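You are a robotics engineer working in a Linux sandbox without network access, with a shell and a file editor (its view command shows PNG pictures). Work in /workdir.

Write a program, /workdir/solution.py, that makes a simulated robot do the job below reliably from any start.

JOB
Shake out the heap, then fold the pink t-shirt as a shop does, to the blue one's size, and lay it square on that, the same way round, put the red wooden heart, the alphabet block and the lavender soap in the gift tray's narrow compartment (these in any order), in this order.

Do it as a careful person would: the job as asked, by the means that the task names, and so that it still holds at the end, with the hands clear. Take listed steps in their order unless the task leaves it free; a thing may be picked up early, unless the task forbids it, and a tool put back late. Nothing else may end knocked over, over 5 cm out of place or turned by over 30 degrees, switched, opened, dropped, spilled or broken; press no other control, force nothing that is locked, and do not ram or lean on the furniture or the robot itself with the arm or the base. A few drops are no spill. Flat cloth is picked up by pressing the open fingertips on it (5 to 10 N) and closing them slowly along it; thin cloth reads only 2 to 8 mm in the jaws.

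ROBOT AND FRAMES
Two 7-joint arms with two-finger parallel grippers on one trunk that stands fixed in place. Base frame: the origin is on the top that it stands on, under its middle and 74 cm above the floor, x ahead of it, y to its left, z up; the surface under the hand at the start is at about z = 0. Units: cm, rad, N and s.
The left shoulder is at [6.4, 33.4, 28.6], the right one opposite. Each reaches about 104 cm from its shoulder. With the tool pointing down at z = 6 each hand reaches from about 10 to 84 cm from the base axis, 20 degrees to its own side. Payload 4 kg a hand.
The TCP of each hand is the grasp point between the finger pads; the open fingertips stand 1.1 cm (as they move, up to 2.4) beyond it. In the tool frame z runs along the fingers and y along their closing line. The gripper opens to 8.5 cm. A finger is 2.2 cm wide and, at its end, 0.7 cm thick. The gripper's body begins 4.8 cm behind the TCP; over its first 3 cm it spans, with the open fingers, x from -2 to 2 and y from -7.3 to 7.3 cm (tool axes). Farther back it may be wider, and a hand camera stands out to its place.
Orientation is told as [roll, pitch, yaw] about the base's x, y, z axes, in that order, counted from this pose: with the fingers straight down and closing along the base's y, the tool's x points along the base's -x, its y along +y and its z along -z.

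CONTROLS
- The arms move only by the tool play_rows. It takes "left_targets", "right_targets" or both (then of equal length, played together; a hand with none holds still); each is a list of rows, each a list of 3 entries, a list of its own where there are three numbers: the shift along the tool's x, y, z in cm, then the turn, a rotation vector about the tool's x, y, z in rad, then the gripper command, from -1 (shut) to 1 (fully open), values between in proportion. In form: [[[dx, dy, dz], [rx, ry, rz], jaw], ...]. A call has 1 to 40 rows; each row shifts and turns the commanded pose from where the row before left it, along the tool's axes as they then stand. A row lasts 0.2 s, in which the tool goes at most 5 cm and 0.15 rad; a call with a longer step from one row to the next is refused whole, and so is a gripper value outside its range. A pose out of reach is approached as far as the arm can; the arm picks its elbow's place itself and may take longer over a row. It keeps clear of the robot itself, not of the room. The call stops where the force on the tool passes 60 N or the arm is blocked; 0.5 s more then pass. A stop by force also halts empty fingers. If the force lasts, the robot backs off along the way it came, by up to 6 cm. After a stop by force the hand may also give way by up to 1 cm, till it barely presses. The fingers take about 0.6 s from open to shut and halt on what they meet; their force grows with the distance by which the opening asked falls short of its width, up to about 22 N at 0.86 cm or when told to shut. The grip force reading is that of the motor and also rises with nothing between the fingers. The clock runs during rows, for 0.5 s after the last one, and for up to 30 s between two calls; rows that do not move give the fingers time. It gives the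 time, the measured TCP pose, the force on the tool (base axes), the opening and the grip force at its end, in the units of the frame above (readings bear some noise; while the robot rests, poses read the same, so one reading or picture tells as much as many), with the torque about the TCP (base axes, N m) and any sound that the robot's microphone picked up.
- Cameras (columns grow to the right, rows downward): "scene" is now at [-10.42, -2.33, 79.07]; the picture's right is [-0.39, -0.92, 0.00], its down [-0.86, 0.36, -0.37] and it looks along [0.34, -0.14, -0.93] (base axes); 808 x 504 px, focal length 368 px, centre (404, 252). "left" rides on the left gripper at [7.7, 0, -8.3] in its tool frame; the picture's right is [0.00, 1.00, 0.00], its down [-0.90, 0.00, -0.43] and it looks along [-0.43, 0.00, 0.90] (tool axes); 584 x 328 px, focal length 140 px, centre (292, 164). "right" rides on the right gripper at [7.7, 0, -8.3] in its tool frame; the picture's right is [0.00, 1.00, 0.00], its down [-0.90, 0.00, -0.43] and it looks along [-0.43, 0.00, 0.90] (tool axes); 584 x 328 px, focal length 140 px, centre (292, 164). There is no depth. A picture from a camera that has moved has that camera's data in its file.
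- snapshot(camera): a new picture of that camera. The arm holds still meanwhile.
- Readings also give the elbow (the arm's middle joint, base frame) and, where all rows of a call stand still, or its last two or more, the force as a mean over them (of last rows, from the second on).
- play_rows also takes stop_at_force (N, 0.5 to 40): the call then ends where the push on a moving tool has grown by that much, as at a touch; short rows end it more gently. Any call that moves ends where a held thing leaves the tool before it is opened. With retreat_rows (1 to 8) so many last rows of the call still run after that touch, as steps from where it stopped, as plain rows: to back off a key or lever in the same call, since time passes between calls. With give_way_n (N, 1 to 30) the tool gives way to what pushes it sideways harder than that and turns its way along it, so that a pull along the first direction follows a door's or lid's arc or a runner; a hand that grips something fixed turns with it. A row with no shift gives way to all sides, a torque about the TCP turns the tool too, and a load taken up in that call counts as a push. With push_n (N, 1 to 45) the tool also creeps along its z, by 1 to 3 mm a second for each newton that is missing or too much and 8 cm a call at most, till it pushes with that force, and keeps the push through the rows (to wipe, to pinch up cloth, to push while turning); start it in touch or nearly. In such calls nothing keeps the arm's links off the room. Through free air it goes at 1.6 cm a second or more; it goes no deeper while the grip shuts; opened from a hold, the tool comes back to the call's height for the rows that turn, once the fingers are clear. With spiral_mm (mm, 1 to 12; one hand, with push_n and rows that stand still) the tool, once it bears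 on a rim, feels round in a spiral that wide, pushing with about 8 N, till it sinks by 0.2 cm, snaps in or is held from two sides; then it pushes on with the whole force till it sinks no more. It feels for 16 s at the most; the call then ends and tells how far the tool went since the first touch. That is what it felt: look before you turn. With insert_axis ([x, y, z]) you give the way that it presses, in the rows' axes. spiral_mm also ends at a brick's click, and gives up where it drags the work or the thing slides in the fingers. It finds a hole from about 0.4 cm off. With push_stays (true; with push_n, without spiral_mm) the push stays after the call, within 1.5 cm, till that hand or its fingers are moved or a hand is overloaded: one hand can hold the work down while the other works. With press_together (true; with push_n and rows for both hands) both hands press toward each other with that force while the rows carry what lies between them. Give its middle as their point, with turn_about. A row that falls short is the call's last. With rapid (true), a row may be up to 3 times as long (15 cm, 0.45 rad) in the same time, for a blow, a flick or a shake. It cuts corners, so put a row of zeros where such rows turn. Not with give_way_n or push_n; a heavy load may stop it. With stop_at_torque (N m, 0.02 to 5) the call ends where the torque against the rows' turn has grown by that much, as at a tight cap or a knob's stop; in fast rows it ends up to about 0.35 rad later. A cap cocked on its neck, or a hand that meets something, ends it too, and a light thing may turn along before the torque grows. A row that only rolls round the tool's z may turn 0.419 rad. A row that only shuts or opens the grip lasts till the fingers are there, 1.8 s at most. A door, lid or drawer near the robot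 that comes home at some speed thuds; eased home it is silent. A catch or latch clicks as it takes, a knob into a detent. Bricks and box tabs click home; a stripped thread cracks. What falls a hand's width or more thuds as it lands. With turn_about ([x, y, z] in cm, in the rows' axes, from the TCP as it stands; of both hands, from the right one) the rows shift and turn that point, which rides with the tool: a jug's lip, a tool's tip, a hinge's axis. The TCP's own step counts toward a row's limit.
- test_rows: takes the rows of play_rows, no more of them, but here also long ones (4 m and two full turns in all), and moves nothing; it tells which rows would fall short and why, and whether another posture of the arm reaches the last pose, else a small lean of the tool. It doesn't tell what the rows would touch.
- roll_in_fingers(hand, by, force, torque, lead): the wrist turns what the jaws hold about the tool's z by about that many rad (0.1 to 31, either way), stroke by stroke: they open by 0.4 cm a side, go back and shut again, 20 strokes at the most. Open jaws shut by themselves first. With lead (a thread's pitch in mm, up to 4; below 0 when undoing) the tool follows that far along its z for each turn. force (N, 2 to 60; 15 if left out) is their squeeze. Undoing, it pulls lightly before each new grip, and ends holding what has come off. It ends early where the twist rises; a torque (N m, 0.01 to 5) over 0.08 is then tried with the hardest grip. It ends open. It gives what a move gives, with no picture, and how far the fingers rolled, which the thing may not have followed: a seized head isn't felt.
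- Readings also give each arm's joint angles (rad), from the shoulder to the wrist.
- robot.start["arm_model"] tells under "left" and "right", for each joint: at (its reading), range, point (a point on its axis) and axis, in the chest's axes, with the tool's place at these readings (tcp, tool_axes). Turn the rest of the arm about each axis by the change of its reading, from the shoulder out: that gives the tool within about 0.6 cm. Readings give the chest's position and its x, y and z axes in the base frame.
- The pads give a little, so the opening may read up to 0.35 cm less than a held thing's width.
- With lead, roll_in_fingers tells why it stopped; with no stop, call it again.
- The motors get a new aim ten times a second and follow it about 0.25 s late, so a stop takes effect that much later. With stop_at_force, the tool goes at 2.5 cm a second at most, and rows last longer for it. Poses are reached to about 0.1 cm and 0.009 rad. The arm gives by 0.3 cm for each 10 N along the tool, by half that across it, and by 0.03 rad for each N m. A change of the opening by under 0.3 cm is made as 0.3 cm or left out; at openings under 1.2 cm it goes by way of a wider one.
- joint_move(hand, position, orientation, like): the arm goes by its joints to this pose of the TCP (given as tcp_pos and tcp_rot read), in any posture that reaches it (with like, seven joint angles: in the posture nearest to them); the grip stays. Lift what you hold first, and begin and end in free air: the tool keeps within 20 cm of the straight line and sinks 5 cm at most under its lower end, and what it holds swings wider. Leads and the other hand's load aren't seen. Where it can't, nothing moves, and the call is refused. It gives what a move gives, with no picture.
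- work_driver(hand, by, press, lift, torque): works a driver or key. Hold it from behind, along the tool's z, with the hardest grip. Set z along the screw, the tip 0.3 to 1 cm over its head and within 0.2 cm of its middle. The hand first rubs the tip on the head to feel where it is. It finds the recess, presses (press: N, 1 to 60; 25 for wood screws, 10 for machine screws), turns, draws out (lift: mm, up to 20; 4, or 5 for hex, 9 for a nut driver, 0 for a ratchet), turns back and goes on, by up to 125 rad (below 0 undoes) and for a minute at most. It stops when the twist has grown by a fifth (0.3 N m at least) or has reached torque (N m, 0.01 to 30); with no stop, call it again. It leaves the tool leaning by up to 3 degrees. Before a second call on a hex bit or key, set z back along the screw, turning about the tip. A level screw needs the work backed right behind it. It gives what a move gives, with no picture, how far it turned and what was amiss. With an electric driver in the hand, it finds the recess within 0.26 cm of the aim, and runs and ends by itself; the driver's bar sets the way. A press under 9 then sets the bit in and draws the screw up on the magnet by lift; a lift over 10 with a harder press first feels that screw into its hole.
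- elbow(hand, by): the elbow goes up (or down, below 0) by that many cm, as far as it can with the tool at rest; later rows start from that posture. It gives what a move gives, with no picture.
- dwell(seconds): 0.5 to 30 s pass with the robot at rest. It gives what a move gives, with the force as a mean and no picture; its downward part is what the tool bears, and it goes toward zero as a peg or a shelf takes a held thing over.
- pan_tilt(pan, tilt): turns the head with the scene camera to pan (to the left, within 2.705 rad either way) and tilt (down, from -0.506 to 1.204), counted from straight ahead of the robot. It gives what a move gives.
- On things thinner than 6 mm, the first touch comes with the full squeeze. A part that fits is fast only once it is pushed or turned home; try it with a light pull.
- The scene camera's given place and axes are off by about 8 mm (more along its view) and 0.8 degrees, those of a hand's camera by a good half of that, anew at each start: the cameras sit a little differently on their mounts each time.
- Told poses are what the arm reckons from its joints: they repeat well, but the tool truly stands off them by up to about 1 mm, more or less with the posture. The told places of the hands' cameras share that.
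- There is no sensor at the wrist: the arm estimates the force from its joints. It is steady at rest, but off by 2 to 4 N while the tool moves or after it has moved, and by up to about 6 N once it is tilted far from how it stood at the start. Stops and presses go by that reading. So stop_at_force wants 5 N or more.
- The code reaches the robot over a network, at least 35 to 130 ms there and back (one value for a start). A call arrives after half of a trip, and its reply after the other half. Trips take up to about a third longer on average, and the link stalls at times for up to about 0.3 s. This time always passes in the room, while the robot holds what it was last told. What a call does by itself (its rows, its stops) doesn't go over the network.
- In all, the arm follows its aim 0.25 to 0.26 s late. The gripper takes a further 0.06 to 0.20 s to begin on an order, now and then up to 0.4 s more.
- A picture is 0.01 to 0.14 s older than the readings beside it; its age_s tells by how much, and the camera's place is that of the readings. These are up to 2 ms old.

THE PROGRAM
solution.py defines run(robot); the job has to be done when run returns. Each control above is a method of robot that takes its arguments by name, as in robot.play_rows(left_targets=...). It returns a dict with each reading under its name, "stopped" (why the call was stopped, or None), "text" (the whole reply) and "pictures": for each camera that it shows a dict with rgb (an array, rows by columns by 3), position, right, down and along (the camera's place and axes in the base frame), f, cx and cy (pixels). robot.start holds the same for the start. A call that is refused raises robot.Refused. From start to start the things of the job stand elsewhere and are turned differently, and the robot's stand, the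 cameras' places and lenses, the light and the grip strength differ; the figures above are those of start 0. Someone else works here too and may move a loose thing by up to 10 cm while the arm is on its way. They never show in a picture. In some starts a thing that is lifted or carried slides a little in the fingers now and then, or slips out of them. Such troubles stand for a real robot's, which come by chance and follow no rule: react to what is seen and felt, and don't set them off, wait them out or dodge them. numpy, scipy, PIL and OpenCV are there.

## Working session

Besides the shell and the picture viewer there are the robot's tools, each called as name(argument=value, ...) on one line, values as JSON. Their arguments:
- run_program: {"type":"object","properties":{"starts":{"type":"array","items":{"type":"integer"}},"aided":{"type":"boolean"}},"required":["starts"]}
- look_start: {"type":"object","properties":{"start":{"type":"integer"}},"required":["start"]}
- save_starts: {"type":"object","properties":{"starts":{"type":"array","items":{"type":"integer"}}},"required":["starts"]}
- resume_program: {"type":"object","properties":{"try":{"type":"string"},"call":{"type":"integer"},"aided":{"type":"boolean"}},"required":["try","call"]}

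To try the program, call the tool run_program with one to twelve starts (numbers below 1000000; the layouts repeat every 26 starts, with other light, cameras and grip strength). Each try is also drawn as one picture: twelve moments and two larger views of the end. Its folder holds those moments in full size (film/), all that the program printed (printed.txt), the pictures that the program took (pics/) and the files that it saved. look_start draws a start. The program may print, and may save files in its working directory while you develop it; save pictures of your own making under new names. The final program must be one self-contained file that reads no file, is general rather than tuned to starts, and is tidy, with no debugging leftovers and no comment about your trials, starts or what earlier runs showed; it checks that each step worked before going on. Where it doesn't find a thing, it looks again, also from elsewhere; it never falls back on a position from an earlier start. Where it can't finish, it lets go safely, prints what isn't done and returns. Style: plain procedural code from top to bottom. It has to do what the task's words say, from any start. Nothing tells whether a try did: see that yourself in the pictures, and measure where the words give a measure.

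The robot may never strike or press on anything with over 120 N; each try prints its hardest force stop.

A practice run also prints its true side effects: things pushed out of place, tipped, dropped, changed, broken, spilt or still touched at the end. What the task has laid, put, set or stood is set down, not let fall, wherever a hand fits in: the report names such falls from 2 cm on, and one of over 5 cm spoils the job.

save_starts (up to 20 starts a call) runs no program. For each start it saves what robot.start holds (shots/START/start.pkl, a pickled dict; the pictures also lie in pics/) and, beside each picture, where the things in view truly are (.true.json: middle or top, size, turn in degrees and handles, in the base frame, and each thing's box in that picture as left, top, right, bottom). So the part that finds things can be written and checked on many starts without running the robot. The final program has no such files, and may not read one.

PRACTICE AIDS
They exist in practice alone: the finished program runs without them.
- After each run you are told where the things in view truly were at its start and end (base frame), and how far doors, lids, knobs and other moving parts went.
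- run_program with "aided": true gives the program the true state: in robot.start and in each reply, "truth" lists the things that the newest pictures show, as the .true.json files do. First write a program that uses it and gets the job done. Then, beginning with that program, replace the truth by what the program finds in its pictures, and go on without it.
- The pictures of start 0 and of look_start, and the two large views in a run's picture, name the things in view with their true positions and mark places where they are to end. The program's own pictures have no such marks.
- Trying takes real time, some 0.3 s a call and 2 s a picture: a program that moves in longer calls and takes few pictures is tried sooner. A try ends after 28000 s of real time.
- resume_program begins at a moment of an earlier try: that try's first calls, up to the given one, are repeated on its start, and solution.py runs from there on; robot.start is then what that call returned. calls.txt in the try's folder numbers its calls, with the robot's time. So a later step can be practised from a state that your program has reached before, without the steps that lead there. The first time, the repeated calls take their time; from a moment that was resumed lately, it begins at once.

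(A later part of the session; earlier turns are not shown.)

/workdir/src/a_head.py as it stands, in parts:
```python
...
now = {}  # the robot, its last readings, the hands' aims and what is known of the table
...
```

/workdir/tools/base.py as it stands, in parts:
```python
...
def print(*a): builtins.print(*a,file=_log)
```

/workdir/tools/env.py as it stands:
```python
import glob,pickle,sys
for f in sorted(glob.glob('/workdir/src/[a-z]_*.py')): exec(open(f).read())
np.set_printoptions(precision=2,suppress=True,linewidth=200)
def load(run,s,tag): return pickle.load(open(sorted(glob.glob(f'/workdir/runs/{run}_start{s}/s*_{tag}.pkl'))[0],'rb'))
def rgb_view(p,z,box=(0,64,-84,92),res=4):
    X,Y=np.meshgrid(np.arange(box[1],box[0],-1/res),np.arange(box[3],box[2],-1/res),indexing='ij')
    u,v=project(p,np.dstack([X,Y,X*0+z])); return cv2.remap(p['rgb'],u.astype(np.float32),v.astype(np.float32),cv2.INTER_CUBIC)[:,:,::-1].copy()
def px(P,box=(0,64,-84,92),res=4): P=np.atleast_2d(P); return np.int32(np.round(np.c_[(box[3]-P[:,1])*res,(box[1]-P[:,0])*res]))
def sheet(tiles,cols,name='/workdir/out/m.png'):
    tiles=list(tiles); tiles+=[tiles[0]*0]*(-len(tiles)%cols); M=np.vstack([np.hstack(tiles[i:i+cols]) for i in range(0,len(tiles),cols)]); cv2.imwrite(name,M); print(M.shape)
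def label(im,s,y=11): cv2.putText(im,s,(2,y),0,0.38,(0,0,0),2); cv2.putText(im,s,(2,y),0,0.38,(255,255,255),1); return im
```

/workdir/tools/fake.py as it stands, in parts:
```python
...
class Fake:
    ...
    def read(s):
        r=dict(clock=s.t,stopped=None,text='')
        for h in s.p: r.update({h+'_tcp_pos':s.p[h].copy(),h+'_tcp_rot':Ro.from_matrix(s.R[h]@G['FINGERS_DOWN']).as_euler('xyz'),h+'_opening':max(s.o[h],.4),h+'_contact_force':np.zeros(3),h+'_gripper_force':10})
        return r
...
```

run_program(starts=[0,1,2,4,5,8,10,13,15,16,17,20], aided=true)

```text
start 0: the program ran to its end; ended at 256 s after 100 calls; force stops 0; side effects: none; picture: runs/016_start0/film.png
truly, at the start (base frame, cm): pink baby t-shirt middle [16.9, -55.7, 3.4], its own corners (two of the hem, then the upper outer ends) [[21.4, -51.5, 0.2], [18.5, -53.4, 0.2], [8.5, -51.1, 0.6], [21.1, -64.6, 0.1]], the middle of its top edge [9.2, -60.6, 0.8], 23% lying open; red wooden heart middle [50.1, -32.4, 1.7], turned 88.0 degrees; gift tray's narrow compartment top [23.6, 22.1, 0.5], turned 91.0 degrees; alphabet block middle [42.4, -32.2, 2.6], turned 94.0 degrees; lavender soap middle [34.8, -32.0, 1.9], turned 83.0 degrees; small green board middle [42.4, -32.2, 0.4], turned 88.0 degrees; folded blue baby t-shirt middle [39.7, 22.6, 3.5], turned 92.0 degrees
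truly, at the end (base frame, cm): pink baby t-shirt middle [25.0, -40.8, 1.6], its own corners (two of the hem, then the upper outer ends) [[24.7, -41.2, 0.2], [20.3, -35.9, 0.2], [15.1, -49.0, 0.1], [34.9, -36.6, 1.0]], the middle of its top edge [24.9, -50.3, 0.3], 37% lying open; red wooden heart middle [50.1, -32.4, 1.7], turned 88.0 degrees; gift tray's narrow compartment top [23.6, 22.1, 0.5], turned 91.0 degrees; alphabet block middle [42.4, -32.2, 2.6], turned 94.0 degrees; lavender soap middle [34.8, -32.0, 1.9], turned 83.0 degrees; folded blue baby t-shirt middle [39.7, 22.6, 3.5], turned 92.0 degrees; folded yellow baby t-shirt middle [39.1, 22.5, 1.5], turned 91.0 degrees; white gift tray middle [35.4, 22.3, 1.3], turned 91.0 degrees; small green board middle [42.4, -32.2, 0.4], turned 88.0 degrees
start 6 clock 256.0 wall 997

start 1: the program ran to its end; ended at 161 s after 82 calls; force stops 0; side effects: none; picture: runs/016_start1/film.png
truly, at the start (base frame, cm): pink baby t-shirt middle [29.6, 0.7, 3.4], its own corners (two of the hem, then the upper outer ends) [[25.7, 5.5, 0.2], [27.4, 2.4, 0.2], [24.5, -7.3, 0.6], [38.6, 4.4, 0.1]], the middle of its top edge [33.9, -7.3, 0.8], 23% lying open; red wooden heart middle [37.5, -19.0, 1.7], turned 86.0 degrees; gift tray's narrow compartment top [17.6, 36.6, 0.5], turned 94.0 degrees; alphabet block middle [29.8, -18.4, 2.6], turned 92.0 degrees; lavender soap middle [22.2, -17.9, 1.9], turned 81.0 degrees; small green board middle [29.8, -18.4, 0.4], turned 86.0 degrees
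truly, at the end (base frame, cm): pink baby t-shirt middle [40.3, 4.2, 0.4], its own corners (two of the hem, then the upper outer ends) [[23.3, -8.2, 0.9], [23.0, 15.9, 1.0], [47.0, 24.4, 0.4], [48.6, -15.9, 0.8]], the middle of its top edge [53.8, 5.1, 0.2], 92% lying open; red wooden heart middle [37.5, -19.0, 1.7], turned 86.0 degrees; gift tray's narrow compartment top [17.6, 36.6, 0.5], turned 94.0 degrees; alphabet block middle [29.8, -18.4, 2.6], turned 92.0 degrees; lavender soap middle [22.2, -17.9, 1.9], turned 81.0 degrees; small green board middle [29.8, -18.4, 0.4], turned 86.0 degrees; folded blue baby t-shirt middle [33.7, 37.8, 3.5], turned 94.0 degrees
flat 3 clock 161.0 wall 757

start 2: the program ran to its end; ended at 232 s after 100 calls; force stops 0; side effects: none; picture: runs/016_start2/film.png
truly, at the start (base frame, cm): pink baby t-shirt middle [28.6, -57.6, 3.4], its own corners (two of the hem, then the upper outer ends) [[34.3, -55.6, 0.2], [30.9, -56.2, 0.2], [22.6, -50.2, 0.6], [29.0, -67.5, 0.1]], the middle of its top edge [19.6, -59.1, 0.8], 23% lying open; red wooden heart middle [19.4, -37.3, 1.7], turned -84.0 degrees; gift tray's narrow compartment top [27.0, 14.0, 0.5], turned 104.0 degrees; alphabet block middle [27.1, -36.6, 2.6], turned -78.0 degrees; lavender soap middle [34.7, -35.8, 1.9], turned -89.0 degrees; folded blue baby t-shirt middle [42.6, 18.0, 3.5], turned 104.0 degrees; folded yellow baby t-shirt middle [42.1, 17.3, 1.5], turned 103.0 degrees; white gift tray middle [38.5, 16.8, 1.3], turned 104.0 degrees
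truly, at the end (base frame, cm): pink baby t-shirt middle [26.0, -39.1, 2.8], its own corners (two of the hem, then the upper outer ends) [[35.2, -29.6, 0.2], [31.1, -38.7, 2.3], [15.0, -36.4, 2.2], [34.0, -42.3, 0.1]], the middle of its top edge [18.0, -39.0, 2.8], 37% lying open; red wooden heart middle [17.8, -37.6, 1.7], turned -73.0 degrees; gift tray's narrow compartment top [27.0, 14.0, 0.5], turned 104.0 degrees; alphabet block middle [29.2, -35.7, 2.6], turned -86.0 degrees; lavender soap middle [34.6, -35.9, 1.9], turned -89.0 degrees; folded blue baby t-shirt middle [42.6, 18.0, 3.5], turned 104.0 degrees; folded yellow baby t-shirt middle [42.1, 17.3, 1.5], turned 103.0 degrees; small green board middle [27.1, -36.6, 0.4], turned -84.0 degrees; white gift tray middle [38.5, 16.8, 1.3], turned 104.0 degrees
start 6 clock 232.1 wall 1096

start 4: the program ran to its end; ended at 279 s after 100 calls; force stops 0; side effects: none; picture: runs/016_start4/film.png
truly, at the start (base frame, cm): pink baby t-shirt middle [18.7, -47.8, 3.4], its own corners (two of the hem, then the upper outer ends) [[23.8, -44.4, 0.2], [20.7, -45.9, 0.2], [11.2, -42.0, 0.6], [21.5, -57.3, 0.1]], the middle of its top edge [10.4, -51.5, 0.8], 23% lying open; red wooden heart middle [30.0, -33.1, 1.7], turned -15.0 degrees; gift tray's narrow compartment top [27.2, 39.5, 0.5], turned 80.0 degrees; alphabet block middle [32.0, -25.6, 2.6], turned -9.0 degrees; lavender soap middle [33.9, -18.2, 1.9], turned -20.0 degrees; small green board middle [32.0, -25.6, 0.4], turned -15.0 degrees
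truly, at the end (base frame, cm): pink baby t-shirt middle [25.3, -44.5, 1.8], its own corners (two of the hem, then the upper outer ends) [[27.3, -42.4, 0.2], [28.4, -45.3, 2.5], [22.9, -53.9, 0.1], [38.5, -39.7, 0.1]], the middle of its top edge [30.8, -47.3, 0.2], 33% lying open; red wooden heart middle [30.0, -33.1, 1.7], turned -15.0 degrees; gift tray's narrow compartment top [27.2, 39.5, 0.5], turned 80.0 degrees; alphabet block middle [32.0, -25.6, 2.6], turned -9.0 degrees; lavender soap middle [33.9, -18.2, 1.9], turned -20.0 degrees; folded blue baby t-shirt middle [43.1, 37.0, 3.5], turned 81.0 degrees; folded yellow baby t-shirt middle [42.8, 37.8, 1.5], turned 80.0 degrees; small green board middle [32.0, -25.6, 0.4], turned -15.0 degrees; white gift tray middle [38.9, 37.5, 1.3], turned 80.0 degrees
start 6 clock 278.5 wall 1231

start 5: the program ran to its end; ended at 291 s after 158 calls; force stops 0; side effects: gift board was pushed out of place; picture: runs/016_start5/film.png
truly, at the start (base frame, cm): pink baby t-shirt middle [36.3, 6.5, 3.0], its own corners (two of the hem, then the upper outer ends) [[37.8, 3.7, 0.1], [31.5, 1.2, 0.2], [28.6, 3.1, 0.1], [42.5, 11.8, 0.2]], the middle of its top edge [32.7, 5.3, 3.4], 22% lying open; red wooden heart middle [29.0, -21.1, 1.7], turned -84.0 degrees; gift tray's narrow compartment top [21.9, 39.2, 0.5], turned 107.0 degrees; alphabet block middle [36.7, -20.3, 2.6], turned -78.0 degrees; lavender soap middle [44.2, -19.5, 1.9], turned -89.0 degrees; small green board middle [36.7, -20.3, 0.4], turned -84.0 degrees
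truly, at the end (base frame, cm): pink baby t-shirt middle [38.0, 9.8, 0.7], its own corners (two of the hem, then the upper outer ends) [[21.1, -1.4, 0.2], [22.0, 22.0, 0.9], [41.3, 27.0, 1.2], [44.4, -8.0, 0.7]], the middle of its top edge [50.1, 10.1, 0.8], 85% lying open; red wooden heart middle [30.0, -15.7, 1.7], turned -80.0 degrees; gift tray's narrow compartment top [21.9, 39.2, 0.5], turned 107.0 degrees; alphabet block middle [37.7, -14.4, 2.6], turned -73.0 degrees; lavender soap middle [44.7, -14.9, 1.9], turned -90.0 degrees; small green board middle [37.7, -14.3, 0.4], turned -80.0 degrees
face down 6 clock 291.2 wall 1202

start 8: the program crashed; ended at 163 s after 110 calls; force stops 0; side effects: baby tee on the floor; picture: runs/016_start8/film.png
truly, at the start (base frame, cm): pink baby t-shirt middle [19.3, -21.9, 3.4], its own corners (two of the hem, then the upper outer ends) [[24.2, -18.2, 0.2], [21.1, -19.8, 0.2], [11.4, -16.4, 0.6], [22.6, -31.1, 0.1]], the middle of its top edge [11.1, -25.9, 0.8], 24% lying open; red wooden heart middle [47.0, -15.8, 1.7], turned 19.0 degrees; gift tray's narrow compartment top [26.7, 53.0, 0.5], turned 82.0 degrees; alphabet block middle [44.4, -8.5, 2.6], turned 25.0 degrees; lavender soap middle [41.9, -1.3, 1.9], turned 14.0 degrees; small green board middle [44.4, -8.5, 0.4], turned 19.0 degrees; folded blue baby t-shirt middle [42.7, 50.9, 3.5], turned 82.0 degrees; folded yellow baby t-shirt middle [42.3, 51.6, 1.5], turned 82.0 degrees
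truly, at the end (base frame, cm): red wooden heart middle [47.0, -15.8, 1.7], turned 19.0 degrees; gift tray's narrow compartment top [26.7, 53.0, 0.5], turned 82.0 degrees; alphabet block middle [44.4, -8.5, 2.6], turned 25.0 degrees; lavender soap middle [41.9, -1.3, 1.9], turned 14.0 degrees; folded blue baby t-shirt middle [42.7, 50.9, 3.5], turned 82.0 degrees; folded yellow baby t-shirt middle [42.3, 51.6, 1.5], turned 82.0 degrees; white gift tray middle [38.4, 51.4, 1.3], turned 82.0 degrees
Traceback (most recent call last):
  File "solution.py", line 836, in run
    if last!='flat': look_down(now['shirt'])
                     ~~~~~~~~~^^^^^^^^^^^^^^
  File "solution.py", line 556, in look_down
    seen = search_shirt() if patch is None else GRID[patch].mean(0)
           ~~~~~~~~~~~~^^
  File "solution.py", line 548, in search_shirt
    raise Trouble("the pink shirt is not in sight")
<run_path>.Trouble: the pink shirt is not in sight

start 10: the program ran to its end; ended at 242 s after 100 calls; force stops 0; side effects: none; picture: runs/016_start10/film.png
truly, at the start (base frame, cm): pink baby t-shirt middle [28.3, -46.7, 3.4], its own corners (two of the hem, then the upper outer ends) [[33.6, -43.7, 0.2], [30.4, -44.9, 0.2], [21.2, -40.3, 0.6], [30.3, -56.4, 0.1]], the middle of its top edge [19.7, -49.7, 0.8], 23% lying open; red wooden heart middle [33.8, -18.1, 1.7], turned 138.0 degrees; gift tray's narrow compartment top [22.1, 30.0, 0.5], turned 81.0 degrees; alphabet block middle [28.6, -23.8, 2.6], turned 144.0 degrees; lavender soap middle [23.5, -29.5, 1.9], turned 133.0 degrees; small green board middle [28.6, -23.8, 0.4], turned 138.0 degrees
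truly, at the end (base frame, cm): pink baby t-shirt middle [25.2, -38.8, 1.8], its own corners (two of the hem, then the upper outer ends) [[26.7, -40.2, 0.2], [23.3, -40.2, 0.6], [21.6, -49.2, 0.1], [36.6, -34.5, 0.1]], the middle of its top edge [26.4, -45.5, 0.9], 35% lying open; red wooden heart middle [33.8, -18.1, 1.7], turned 138.0 degrees; gift tray's narrow compartment top [22.1, 30.0, 0.5], turned 81.0 degrees; alphabet block middle [28.6, -23.8, 2.6], turned 144.0 degrees; lavender soap middle [23.6, -28.5, 1.9], turned 149.0 degrees; folded blue baby t-shirt middle [38.0, 27.7, 3.5], turned 81.0 degrees; folded yellow baby t-shirt middle [37.6, 28.4, 1.5], turned 81.0 degrees; small green board middle [28.6, -23.8, 0.4], turned 138.0 degrees; white gift tray middle [33.7, 28.2, 1.3], turned 81.0 degrees
start 6 clock 241.6 wall 1215

start 13: the program ran to its end; ended at 258 s after 100 calls; force stops 0; side effects: none; picture: runs/016_start13/film.png
truly, at the start (base frame, cm): pink baby t-shirt middle [23.9, -51.8, 3.4], its own corners (two of the hem, then the upper outer ends) [[29.7, -49.7, 0.2], [26.3, -50.4, 0.2], [17.9, -44.4, 0.6], [24.5, -61.7, 0.1]], the middle of its top edge [15.0, -53.4, 0.8], 23% lying open; red wooden heart middle [36.0, -25.7, 1.7], turned -162.0 degrees; gift tray's narrow compartment top [26.8, 16.3, 0.5], turned 97.0 degrees; alphabet block middle [38.4, -33.1, 2.6], turned -156.0 degrees; lavender soap middle [40.8, -40.3, 1.9], turned -167.0 degrees; small green board middle [38.4, -33.1, 0.4], turned -162.0 degrees; folded blue baby t-shirt middle [42.7, 18.4, 3.5], turned 97.0 degrees; folded yellow baby t-shirt middle [42.1, 17.9, 1.5], turned 97.0 degrees; white gift tray middle [38.5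, 17.7, 1.3], turned 97.0 degrees
truly, at the end (base frame, cm): pink baby t-shirt middle [26.2, -38.4, 1.9], its own corners (two of the hem, then the upper outer ends) [[40.7, -39.3, 3.2], [28.6, -35.3, 0.1], [21.5, -31.7, 0.1], [29.8, -40.1, 0.1]], the middle of its top edge [24.8, -42.0, 0.3], 35% lying open; red wooden heart middle [36.0, -25.8, 1.7], turned -162.0 degrees; gift tray's narrow compartment top [26.8, 16.3, 0.5], turned 97.0 degrees; alphabet block middle [38.4, -33.1, 2.6], turned -156.0 degrees; lavender soap middle [41.2, -40.2, 1.9], turned -168.0 degrees; folded blue baby t-shirt middle [42.7, 18.4, 3.5], turned 97.0 degrees; folded yellow baby t-shirt middle [42.1, 17.9, 1.5], turned 97.0 degrees; white gift tray middle [38.5, 17.7, 1.3], turned 97.0 degrees; small green board middle [38.4, -33.1, 0.4], turned -162.0 degrees
start 6 clock 258.2 wall 1087

start 15: the program ran to its end; ended at 276 s after 111 calls; force stops 1, the hardest at 60 N; side effects: none; picture: runs/016_start15/film.png
truly, at the start (base frame, cm): pink baby t-shirt middle [29.4, -29.3, 3.4], its own corners (two of the hem, then the upper outer ends) [[34.4, -25.7, 0.2], [31.3, -27.2, 0.2], [21.6, -23.7, 0.6], [32.5, -38.6, 0.1]], the middle of its top edge [21.2, -33.2, 0.8], 24% lying open; red wooden heart middle [44.7, -0.1, 1.7], turned 89.0 degrees; gift tray's narrow compartment top [25.1, 59.3, 0.5], turned 84.0 degrees; alphabet block middle [36.9, 0.0, 2.6], turned 95.0 degrees; lavender soap middle [29.3, 0.1, 1.9], turned 84.0 degrees; small green board middle [36.9, 0.0, 0.4], turned 89.0 degrees
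truly, at the end (base frame, cm): pink baby t-shirt middle [44.8, -16.6, 1.1], its own corners (two of the hem, then the upper outer ends) [[47.9, -17.7, 0.2], [29.7, -22.2, 0.3], [35.6, -33.9, 0.5], [56.0, -1.0, 0.7]], the middle of its top edge [40.9, -14.6, 1.2], 48% lying open; red wooden heart middle [44.7, -0.2, 1.7], turned 89.0 degrees; gift tray's narrow compartment top [25.1, 59.3, 0.5], turned 84.0 degrees; alphabet block middle [36.9, 0.0, 2.6], turned 95.0 degrees; lavender soap middle [29.3, 0.1, 1.9], turned 84.0 degrees; small green board middle [36.9, 0.0, 0.4], turned 89.0 degrees
start 6 clock 275.7 wall 1299

start 16: the program ran to its end; ended at 247 s after 98 calls; force stops 0; side effects: none; picture: runs/016_start16/film.png
truly, at the start (base frame, cm): pink baby t-shirt middle [15.8, -45.4, 3.4], its own corners (two of the hem, then the upper outer ends) [[18.8, -40.1, 0.2], [16.6, -42.8, 0.2], [6.4, -43.7, 0.6], [22.6, -52.5, 0.1]], the middle of its top edge [10.0, -52.5, 0.8], 23% lying open; red wooden heart middle [47.0, -26.1, 1.7], turned 55.0 degrees; gift tray's narrow compartment top [26.0, 23.9, 0.5], turned 98.0 degrees; alphabet block middle [40.7, -21.7, 2.6], turned 61.0 degrees; lavender soap middle [34.4, -17.3, 1.9], turned 50.0 degrees; small green board middle [40.7, -21.7, 0.4], turned 55.0 degrees; folded blue baby t-shirt middle [42.0, 26.2, 3.5], turned 98.0 degrees; folded yellow baby t-shirt middle [41.4, 25.6, 1.5], turned 97.0 degrees; white gift tray middle [37.7, 25.5, 1.3], turned 98.0 degrees
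truly, at the end (base frame, cm): pink baby t-shirt middle [26.6, -40.8, 1.6], its own corners (two of the hem, then the upper outer ends) [[24.7, -33.0, 0.2], [17.5, -37.6, 0.2], [18.8, -44.8, 0.1], [38.2, -35.3, 0.1]], the middle of its top edge [24.1, -42.9, 0.2], 36% lying open; red wooden heart middle [47.0, -26.1, 1.7], turned 55.0 degrees; gift tray's narrow compartment top [26.0, 23.9, 0.5], turned 98.0 degrees; alphabet block middle [40.7, -21.7, 2.6], turned 61.0 degrees; lavender soap middle [34.4, -17.3, 1.9], turned 50.0 degrees; folded blue baby t-shirt middle [42.0, 26.2, 3.5], turned 98.0 degrees; folded yellow baby t-shirt middle [41.4, 25.6, 1.5], turned 97.0 degrees; white gift tray middle [37.7, 25.5, 1.3], turned 98.0 degrees; small green board middle [40.7, -21.7, 0.4], turned 55.0 degrees
start 6 clock 247.1 wall 1086

start 17: the program ran to its end; ended at 411 s after 210 calls; force stops 2, the hardest at 63 N; side effects: none; picture: runs/016_start17/film.png
truly, at the start (base frame, cm): pink baby t-shirt middle [34.6, 5.7, 3.4], its own corners (two of the hem, then the upper outer ends) [[30.7, 10.4, 0.2], [32.4, 7.4, 0.2], [29.5, -2.3, 0.6], [43.6, 9.4, 0.1]], the middle of its top edge [38.9, -2.3, 0.8], 23% lying open; red wooden heart middle [40.9, -12.0, 1.7], turned 120.0 degrees; gift tray's narrow compartment top [23.9, 33.2, 0.5], turned 107.0 degrees; alphabet block middle [34.2, -15.9, 2.6], turned 126.0 degrees; lavender soap middle [27.6, -19.7, 1.9], turned 115.0 degrees; small green board middle [34.2, -15.9, 0.4], turned 120.0 degrees
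truly, at the end (base frame, cm): pink baby t-shirt middle [49.6, 9.4, 0.6], its own corners (two of the hem, then the upper outer ends) [[33.6, 19.8, 0.7], [37.3, -5.3, 1.1], [55.3, -8.9, 0.1], [54.8, 27.9, 3.9]], the middle of its top edge [47.3, 10.3, 0.7], 67% lying open; red wooden heart middle [40.9, -12.0, 1.7], turned 120.0 degrees; gift tray's narrow compartment top [28.4, 33.4, 0.5], turned 104.0 degrees; alphabet block middle [34.2, -15.9, 2.6], turned 126.0 degrees; lavender soap middle [27.6, -19.7, 1.9], turned 115.0 degrees; small green board middle [34.2, -15.9, 0.4], turned 120.0 degrees; folded blue baby t-shirt middle [43.9, 37.6, 3.5], turned 105.0 degrees; folded yellow baby t-shirt middle [43.4, 36.9, 1.5], turned 104.0 degrees; white gift tray middle [39.9, 36.3, 1.3], turned 104.0 degrees
trouble 4 clock 410.4 wall 1678

start 20: the program ran to its end; ended at 341 s after 164 calls; force stops 0; side effects: none; picture: runs/016_start20/film.png
truly, at the start (base frame, cm): pink baby t-shirt middle [36.3, 6.5, 3.0], its own corners (two of the hem, then the upper outer ends) [[37.8, 3.7, 0.1], [31.5, 1.2, 0.2], [28.6, 3.1, 0.1], [42.5, 11.8, 0.2]], the middle of its top edge [32.7, 5.3, 3.4], 22% lying open; red wooden heart middle [35.6, -23.2, 1.7], turned 96.0 degrees; gift tray's narrow compartment top [24.4, 42.2, 0.5], turned 102.0 degrees; alphabet block middle [27.9, -24.1, 2.6], turned 102.0 degrees; lavender soap middle [20.3, -24.9, 1.9], turned 91.0 degrees; small green board middle [27.9, -24.1, 0.4], turned 96.0 degrees
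truly, at the end (base frame, cm): pink baby t-shirt middle [40.8, 1.3, 0.8], its own corners (two of the hem, then the upper outer ends) [[29.7, 15.7, 1.4], [24.4, -7.9, 0.8], [46.2, -19.2, 1.0], [48.3, 18.7, 0.1]], the middle of its top edge [48.0, -0.8, 1.2], 66% lying open; red wooden heart middle [35.6, -23.2, 1.7], turned 96.0 degrees; gift tray's narrow compartment top [24.4, 42.2, 0.5], turned 102.0 degrees; alphabet block middle [27.9, -24.1, 2.6], turned 102.0 degrees; lavender soap middle [20.3, -24.9, 1.9], turned 91.0 degrees; small green board middle [27.9, -24.1, 0.4], turned 96.0 degrees
corners 4 clock 340.9 wall 1494
```

```bash
cd /workdir; for s in 0 15 8 1; do echo == $s; grep -v 'pinched\|grabbed' runs/016_start$s/log.txt | cut -c1-190 | head -24; done
```

```text
== 0
[5 17] map True [40.4 22.1  0. ] [ 43.  -32.1  -0. ]
[7 20] STATE area 227 whole 7.39 hem 2.66 slant 5.31 up False [ 22.  -40.3  -2. ] open 0.23 top 11.3
[11 33] TROUBLE a hand fell short by 39 cm
[11 33] at l:[39.9 22.2 28. ] F[-1.1 -2.1 -0.7] o4.03 g0.1 r:[ 27.5 -44.5  44.7] F[-1.9  0.4  0. ] o0.99 g20.0
[22 53] STATE area 263 whole 7.52 hem 2.80 slant 5.90 up True [ 28.7 -57.2   2. ] open 0.35 top 6.2
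[26 72] TROUBLE a hand fell short by 37 cm
[26 72] at l:[39.9 22.2 28. ] F[-0.2 -0.5  0.4] o3.97 g0.0 r:[ 25.6 -41.7  42. ] F[-1.2  0.9  1. ] o0.52 g21.4
[35 87] STATE area 227 whole 8.11 hem 3.52 slant 6.64 up False [  7.4 -40.7  -0.2] open 0.34 top 7.3
[39 108] TROUBLE a hand fell short by 39 cm
[39 108] at l:[40.  21.9 28. ] F[-0.7 -0.4 -0.5] o3.97 g0.0 r:[ 25.8 -43.8  42.9] F[-2.   0.3 -0.6] o0.61 g12.4
[48 131] STATE area 260 whole 7.35 hem 2.44 slant 5.56 up False [ 25.2 -26.   -1.7] open 0.37 top 6.8
[52 151] TROUBLE a hand fell short by 37 cm
[52 151] at l:[40.  22.2 28. ] F[-0.1 -1.  -0.6] o4.0 g0.1 r:[ 25.7 -41.9  42.2] F[-2.5  0.3  0.5] o0.41 g21.9
[61 165] STATE area 181 whole 8.80 hem 3.86 slant 7.04 up True [ 30.5 -25.3  -2. ] open 0.29 top 8.7
[65 181] TROUBLE a hand fell short by 36 cm
[65 181] at l:[40.1 22.1 28. ] F[ 0.2  1.1 -1.8] o4.0 g0.0 r:[ 25.7 -40.8  41.9] F[-0.4  0.3 -1.4] o0.75 g14.6
[74 196] STATE area 195 whole 8.74 hem 3.82 slant 7.12 up True [ 28.  -56.6   1.8] open 0.30 top 6.0
[78 211] TROUBLE a hand fell short by 36 cm
[78 211] at l:[39.9 22.1 27.9] F[-1.4 -2.4  0.1] o4.03 g0.1 r:[ 25.7 -40.7  41.9] F[-0.4  0.3  0.3] o0.81 g13.8
[87 226] STATE area 245 whole 7.81 hem 2.62 slant 5.97 up True [ 24.3 -57.5   1.7] open 0.33 top 5.3
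[91 241] TROUBLE a hand fell short by 37 cm
[91 241] at l:[40.  22.1 27.9] F[ 0.4  1.  -1.6] o4.0 g0.0 r:[ 25.3 -41.3  41.9] F[-0.3  1.8  0. ] o0.75 g15.7
== 15
[5 18] map True [41.6 57.7 -0.1] [37.6  0.5 -0. ]
[7 20] STATE area 194 whole 8.34 hem 3.17 slant 6.76 up False [ 37.2 -14.4  -2. ] open 0.24 top 11.3
[15 44] TROUBLE the laid cloth is not in sight
[15 44] at l:[28.2 24.3 24.1] F[ 1.2  1.6 -1.5] o3.96 g0.1 r:[56.1  5.9  5.9] F[-0.8 -0.6  1.2] o0.88 g21.6
[25 67] STATE area 242 whole 4.90 hem 1.40 slant 3.06 up False [66.  23.6 -1.7] open 0.26 top 6.4
[33 98] TROUBLE the laid cloth is not in sight
[33 98] at l:[55.9 -4.5  5.8] F[0.1 1.2 0.1] o0.55 g15.4 r:[ 29.6 -25.   24.1] F[ 0.1 -1.   0.8] o4.05 g0.0
[41 119] STATE area 349 whole 5.50 hem 1.05 slant 3.46 up False [ 61.9 -24.4   2.1] open 0.36 top 6.8
[49 146] rope right [24.8 29.1 -0.6] length 23.73
[62 177] rope left [ 26.5 -30.1   0.7] length 34.14
[77 198] span 40.54 8.9
[79 204] STOP stopped in row 16 (left hand): the force on the tool passed its limit at 60 N (the readings are from after the stop); the commanded pose is now the measured one
[79 204] TROUBLE stopped in row 16 (left hand): the force on the tool passed its limit at 60 N (the readings are from after the stop); the commanded pose is now the measured one
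[79 204] at l:[42.4 44.7  2.6] F[ 0.3 -1.6  0.5] o0.35 g6.9 r:[42.5  5.   2.5] F[ 0.3  1.9 -1. ] o0.33 g4.7
[87 231] STATE area 450 whole 5.69 hem 1.36 slant 2.91 up True [ 28.4 -10.1  -0.5] open 0.48 top 4.2
[89 237] TROUBLE the hand took no cloth from the heap
[89 237] at l:[40.1 15.  30. ] F[ 1.7  0.9 -2.7] o4.05 g0.1 r:[ 44.8 -16.2  10.7] F[-0.4 -0.4  1.6] o0.0 g18.0
[93 244] STATE area 452 whole 5.66 hem 1.32 slant 2.90 up True [ 28.2 -10.5  -0.5] open 0.48 top 4.2
[95 249] TROUBLE the hand took no cloth from the heap
[95 249] at l:[40. 15. 30.] F[ 1.5  1.3 -3. ] o4.05 g0.0 r:[ 44.5 -16.2  10.7] F[-0.5 -0.2  0.2] o0.0 g17.1
[99 254] STATE area 452 whole 5.67 hem 1.36 slant 2.89 up True [ 28.2 -10.4  -0.5] open 0.48 top 3.9
[101 260] TROUBLE the hand took no cloth from the heap
[101 260] at l:[40. 15. 30.] F[-0.1  1.1 -0.7] o4.05 g0.0 r:[ 44.5 -16.1  10.5] F[-0.6  0.1  1.2] o0.0 g17.1
[105 266] STATE area 451 whole 5.67 hem 1.34 slant 2.92 up True [ 27.9 -10.9  -0.4] open 0.48 top 3.9
== 8
[5 17] map True [43.3 51.1 -0.1] [43.9 -9.1  0.3]
[7 20] STATE area 236 whole 7.46 hem 2.78 slant 5.41 up False [23.7 -7.2 -2. ] open 0.24 top 11.3
[15 44] TROUBLE the laid cloth is not in sight
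[15 44] at l:[30.9 22.3 24.1] F[-0.3  0.2 -1.3] o4.03 g0.1 r:[55.5 -0.   6.1] F[-0.3  0.   0.1] o1.25 g17.8
[32 73] TROUBLE the pink shirt is not in sight
[32 73] at l:[34.  47.9 38. ] F[ 0.2 -0.3 -0.7] o4.03 g0.0 r:[ 34.2 -48.   38.1] F[-0.2  0.2  0.2] o4.01 g0.2
[45 89] TROUBLE the pink shirt is not in sight
[45 89] at l:[34.1 47.9 38.1] F[ 0.2  0.6 -0.5] o4.03 g0.0 r:[ 34.  -48.   38.1] F[-0.4  0.4  0.4] o4.01 g0.1
[58 103] TROUBLE the pink shirt is not in sight
[58 103] at l:[33.8 48.1 38. ] F[0.8 1.  0.8] o4.03 g0.2 r:[ 33.9 -48.1  37.9] F[0.8 0.4 0.3] o4.01 g0.0
[71 117] TROUBLE the pink shirt is not in sight
[71 117] at l:[34.  47.9 37.9] F[ 1.1 -0.8  0.3] o4.03 g0.1 r:[ 34. -48.  38.] F[0.1 0.3 0.5] o4.01 g0.1
[84 133] TROUBLE the pink shirt is not in sight
[84 133] at l:[33.9 47.9 38. ] F[-0.8 -0.9 -0.6] o4.03 g0.1 r:[ 34. -48.  38.] F[-0.2 -0.5  0.2] o4.01 g0.0
[97 148] TROUBLE the pink shirt is not in sight
[97 148] at l:[34.1 47.8 37.9] F[0.6 1.1 0. ] o4.03 g0.0 r:[ 34.1 -48.1  38. ] F[ 1.3 -1.   0.4] o4.01 g0.1
== 1
[5 16] map True [34.2 38.2  0. ] [ 30.  -17.1  -0.1]
[7 19] STATE area 237 whole 7.99 hem 3.13 slant 6.56 up False [15.9 10.  -0.5] open 0.23 top 11.3
[15 38] rope left [24.4 -3.9  0.8] length 7.35
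[28 68] rope right [23.4 14.9 -0.8] length 34.33
[42 85] span 39.18 8.7
[45 93] DID corners
[47 96] STATE area 609 whole 3.37 hem 0.40 slant 1.33 up True [26.   5.6 -0. ] open 0.63 top 2.7
[47 96] lay_again [34.  -8.7 -1.6] heading -1.57 strain 0.16 of 8
[60 115] span 25.3 5.2
[63 124] DID hem
[65 128] STATE area 949 whole 0.90 hem 0.50 slant 2.87 up False [ 33.4 -10.2   1.5] open 0.96 top 2.3
[65 128] lay_again [50.3  4.   0. ] heading 0.0 strain 0.42 of 1
[77 149] span 27.33 6.0
[80 158] DID face down
[82 161] STATE area 914 whole 0.85 hem 0.32 slant 2.68 up False [23.7  4.2  0. ] open 0.92 top 2.1
[82 161] DID flat
```

```bash
cd /workdir; for s in 5 17 20; do echo == $s; grep -v 'pinched\|grabbed' runs/016_start$s/log.txt | cut -c1-170 | head -40; done
```

```text
== 5
[5 16] map True [37.4 45.2  0.3] [ 36.2 -20.3   0.1]
[7 19] STATE area 213 whole 8.66 hem 3.56 slant 7.04 up False [52.3  2.8  2.9] open 0.22 top 9.7
[15 38] rope left [25.4 -6.9  0.8] length 12.54
[28 65] rope right [27.4 14.9 -0.8] length 34.27
[44 84] span 41.34 11.4
[47 93] DID corners
[51 97] STATE area 505 whole 5.20 hem 0.94 slant 2.49 up False [25.9 10.  -0.3] open 0.53 top 2.9
[51 97] lay_again [ 36.  -10.7  -1.6] heading -1.57 strain 0.14 of 8
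[64 116] span 27.84 -2.3
[67 125] DID hem
[69 128] STATE area 676 whole 2.83 hem 0.93 slant 2.44 up False [35.9 17.1 -1.7] open 0.70 top 3.5
[69 128] lay_again [ 36.  -10.7  -1.6] heading -1.57 strain 0.14 of 16
[81 144] span 24.7 6.4
[84 155] DID hem
[86 158] STATE area 823 whole 1.81 hem 0.65 slant 2.42 up False [ 35.4 -11.7   1.5] open 0.85 top 2.7
[86 158] lay_again [36.  19.7  1.6] heading 1.57 strain 0.13 of 16
[99 176] span 26.14 5.1
[102 186] DID hem
[104 190] STATE area 909 whole 1.13 hem 0.39 slant 2.71 up True [35.3 21.4 -1.7] open 0.93 top 3.0
[104 190] lay_again [48.3  9.   0. ] heading 0.0 strain 0.37 of 1
[117 210] span 28.56 4.5
[120 220] DID face down
[122 224] STATE area 873 whole 0.95 hem 0.36 slant 2.70 up False [21.1 11.2 -0.1] open 0.89 top 3.4
[122 224] lay_again [ 36.  -10.7  -1.6] heading -1.57 strain 0.24 of 8
[135 244] span 26.35 10.0
[138 254] DID hem
[140 257] STATE area 819 whole 1.56 hem 0.53 slant 2.45 up True [ 34.5 -12.5   1.5] open 0.82 top 2.7
[140 257] lay_again [48.3  9.   0. ] heading 0.0 strain 0.37 of 1
[153 276] span 28.45 4.3
[156 287] DID face down
== 17
[5 16] map True [39.4 37.5  0.3] [ 34.5 -15.8   0.5]
[7 20] STATE area 225 whole 8.18 hem 3.29 slant 6.73 up False [20.5 14.9 -0.6] open 0.23 top 11.3
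[15 44] rope left [23.4 -5.9  0.8] length 10.55
[28 74] rope right [29.4 15.9 -0.8] length 24.27
[41 102] rope left [23.4 -5.9  0.8] length 32.28
[56 120] span 37.61 6.6
[59 130] DID corners
[63 135] STATE area 524 whole 3.31 hem 1.56 slant 2.55 up False [74.7 10.7 -3.1] open 0.57 top 2.7
[75 160] rope right [29.4 15.9 -0.8] length 35.95
[90 182] span 42.5 7.4
[93 191] DID corners
[95 196] STATE area 531 whole 3.70 hem 1.24 slant 1.50 up False [64.9 -3.5  2.5] open 0.58 top 2.5
[107 223] rope right [29.4 15.9 -0.8] length 37.63
[121 241] span 42.14 8.9
[123 246] STOP stopped in row 16 (left hand): the force on the tool passed its limit at 60 N (the readings are from after the stop); the commanded pose is now the measure
[123 246] TROUBLE stopped in row 16 (left hand): the force on the tool passed its limit at 60 N (the readings are from after the stop); the commanded pose is now the meas
[123 246] at l:[52.5 28.7  2.6] F[ 0.5 -2.4  0.6] o0.28 g13.8 r:[ 52.9 -12.6   2.6] F[-0.5  4.1 -1.7] o0.37 g11.6
[131 270] STATE area 402 whole 6.46 hem 1.27 slant 3.47 up True [46.1 -6.   2.2] open 0.44 top 3.7
[143 293] rope left [23.4 -5.9  0.8] length 35.44
[157 312] span 40.35 6.5
[160 320] DID corners
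[164 327] STATE area 498 whole 3.92 hem 1.32 slant 2.18 up False [68.   3.   2.7] open 0.54 top 2.8
[176 350] rope left [23.4 -5.9  0.8] length 25.99
[189 378] rope right [29.4 15.9 -0.8] length 35.62
[203 396] span 40.35 10.1
[206 402] STOP stopped in row 2 (left hand): the force on the tool passed its limit at 63 N (the readings are from after the stop); the commanded pose is now the measured
[206 402] TROUBLE stopped in row 2 (left hand): the force on the tool passed its limit at 63 N (the readings are from after the stop); the commanded pose is now the measu
[206 402] at l:[54.8 27.8  2.5] F[-2.6 -1.3  2.2] o1.24 g0.0 r:[ 55.1 -12.1   0.7] F[-1.1  0.9 -1.4] o1.2 g0.2
== 20
[5 16] map True [40.3 45.7  0.2] [ 27.5 -24.    0.1]
[7 19] STATE area 209 whole 8.76 hem 3.67 slant 7.18 up False [52.1  0.8  2.8] open 0.22 top 9.7
[15 39] rope left [25.4 -8.9  0.8] length 10.02
[28 72] rope right [25.4 10.9 -0.8] length 29.51
[42 92] span 34.31 6.0
[45 101] DID corners
[49 108] STATE area 320 whole 7.46 hem 1.67 slant 4.64 up False [28.3 -1.6  0.1] open 0.34 top 4.4
[57 142] rope left [25.4 -8.9  0.8] length 29.6
[71 163] span 34.07 7.3
[74 171] DID corners
[76 177] STATE area 505 whole 4.97 hem 1.34 slant 2.47 up False [24.1  1.8  0.1] open 0.53 top 3.4
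[88 202] rope right [25.4 10.9 -0.8] length 32.78
[103 220] span 38.5 8.8
[106 229] DID corners
[110 234] STATE area 580 whole 4.08 hem 1.33 slant 1.79 up False [25.9 -1.7  0.1] open 0.62 top 3.1
[122 263] rope right [25.4 10.9 -0.8] length 19.88
[126 271] TROUBLE the cloth's edge is not where it was
[126 271] at l:[47.7  2.   8. ] F[ 0.3  0.5 -1.1] o3.96 g0.1 r:[ 42.1 -25.8  28. ] F[ 0.6 -2.1  0.8] o4.08 g0.0
[132 279] STATE area 343 whole 6.19 hem 1.62 slant 4.67 up False [ 61.5 -19.2   2.5] open 0.34 top 5.9
[144 304] rope left [25.4 -8.9  0.8] length 36.34
[159 326] span 42.2 8.9
[162 335] DID corners
```

```bash
cd /workdir; python3 - <<'E'
import pickle
s=pickle.load(open('shots/0/start.pkl','rb'))
print([j['range'] for j in s['arm_model']['left']['joints']] if 'joints' in s['arm_model']['left'] else s['arm_model']['left'])
E
cat > tools/sv.py <<'E'
# sv.py run res starts [tags] : top views of kept states, one row per start
exec(open('/workdir/tools/env.py').read())
run,res=sys.argv[1],float(sys.argv[2]); starts=sys.argv[3].split(',') if sys.argv[3]!='all' else sorted([d.split('start')[1] for d in glob.glob(f'runs/{run}_start*')],key=int); tags=sys.argv[4:]
tiles=[]; W=52
for s in starts:
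    for f in sorted(glob.glob(f'runs/{run}_start{s}/s*.pkl')):
        n=f.split('/')[-1][1:-4]
        if tags and not any(a in n for a in tags): continue
        things,truth,tint=pickle.load(open(f,'rb')); p=things[0]; now['tint']={'c':tint['left'] if len(things)<2 else tint[things[1]]}
        t=truth and truth.get('pink baby t-shirt'); cy=t['centre'][1] if t else p['position'][1]
        B=(9,61,cy-W/2,cy+W/2); im=cv2.resize(rgb_view(p,.7,B,res),(int(W*res),int(W*res)))
        if t:
            for q,c in zip(t['own_corners']+[t['neck']],[(0,255,0)]*2+[(255,0,0)]*2+[(0,255,255)]): cv2.circle(im,tuple(px(np.array(q[:2]),B,res)[0]),2,c,-1)
        tiles.append(label(im,f"{s} {n} {t['lies_open'] if t else ''}"))
sheet(tiles,min(len(tiles),int(1900//(W*res))))
E
python3 tools/sv.py 016 3.6 1,5,17,20
```

```text
{'at': [0.78557, 0.60737, 0.05515, 0.79587, -0.03194, 1.74097, 2.39948], 'range': [[-3.05433, 3.05433], [-2.19911, 2.19911], [-3.05433, 3.05433], [0.03491, 2.53073], [-3.05433, 3.05433], [-2.04204, 2.04204], [-3.05433, 3.05433]], 'point': [[6.0, 33.0, -12.83], [6.38, 33.38, 0.0], [15.32, 25.34, 17.28], [23.38, 16.38, 34.53], [38.05, 1.96, 38.0], [45.71, -5.13, 39.77], [45.67, -5.13, 23.03]], 'axis': [[0.0, 0.0, -1.0], [0.7072, 0.707, 0.0], [0.4035, -0.4037, 0.8211], [0.6742, 0.7379, 0.0314], [0.7243, -0.6689, 0.1674], [0.6785, 0.7346, 0.0], [-0.0015, 0.0013, -1.0]], 'slides': [False, False, False, False, False, False, False], 'tcp': [45.65, -5.11, 8.82], 'tool_axes': [[-1.0, 0.0036, 0.0015], [0.0036, 1.0, 0.0013], [-0.0015, 0.0013, -1.0]]}
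(935, 1870, 3)
```

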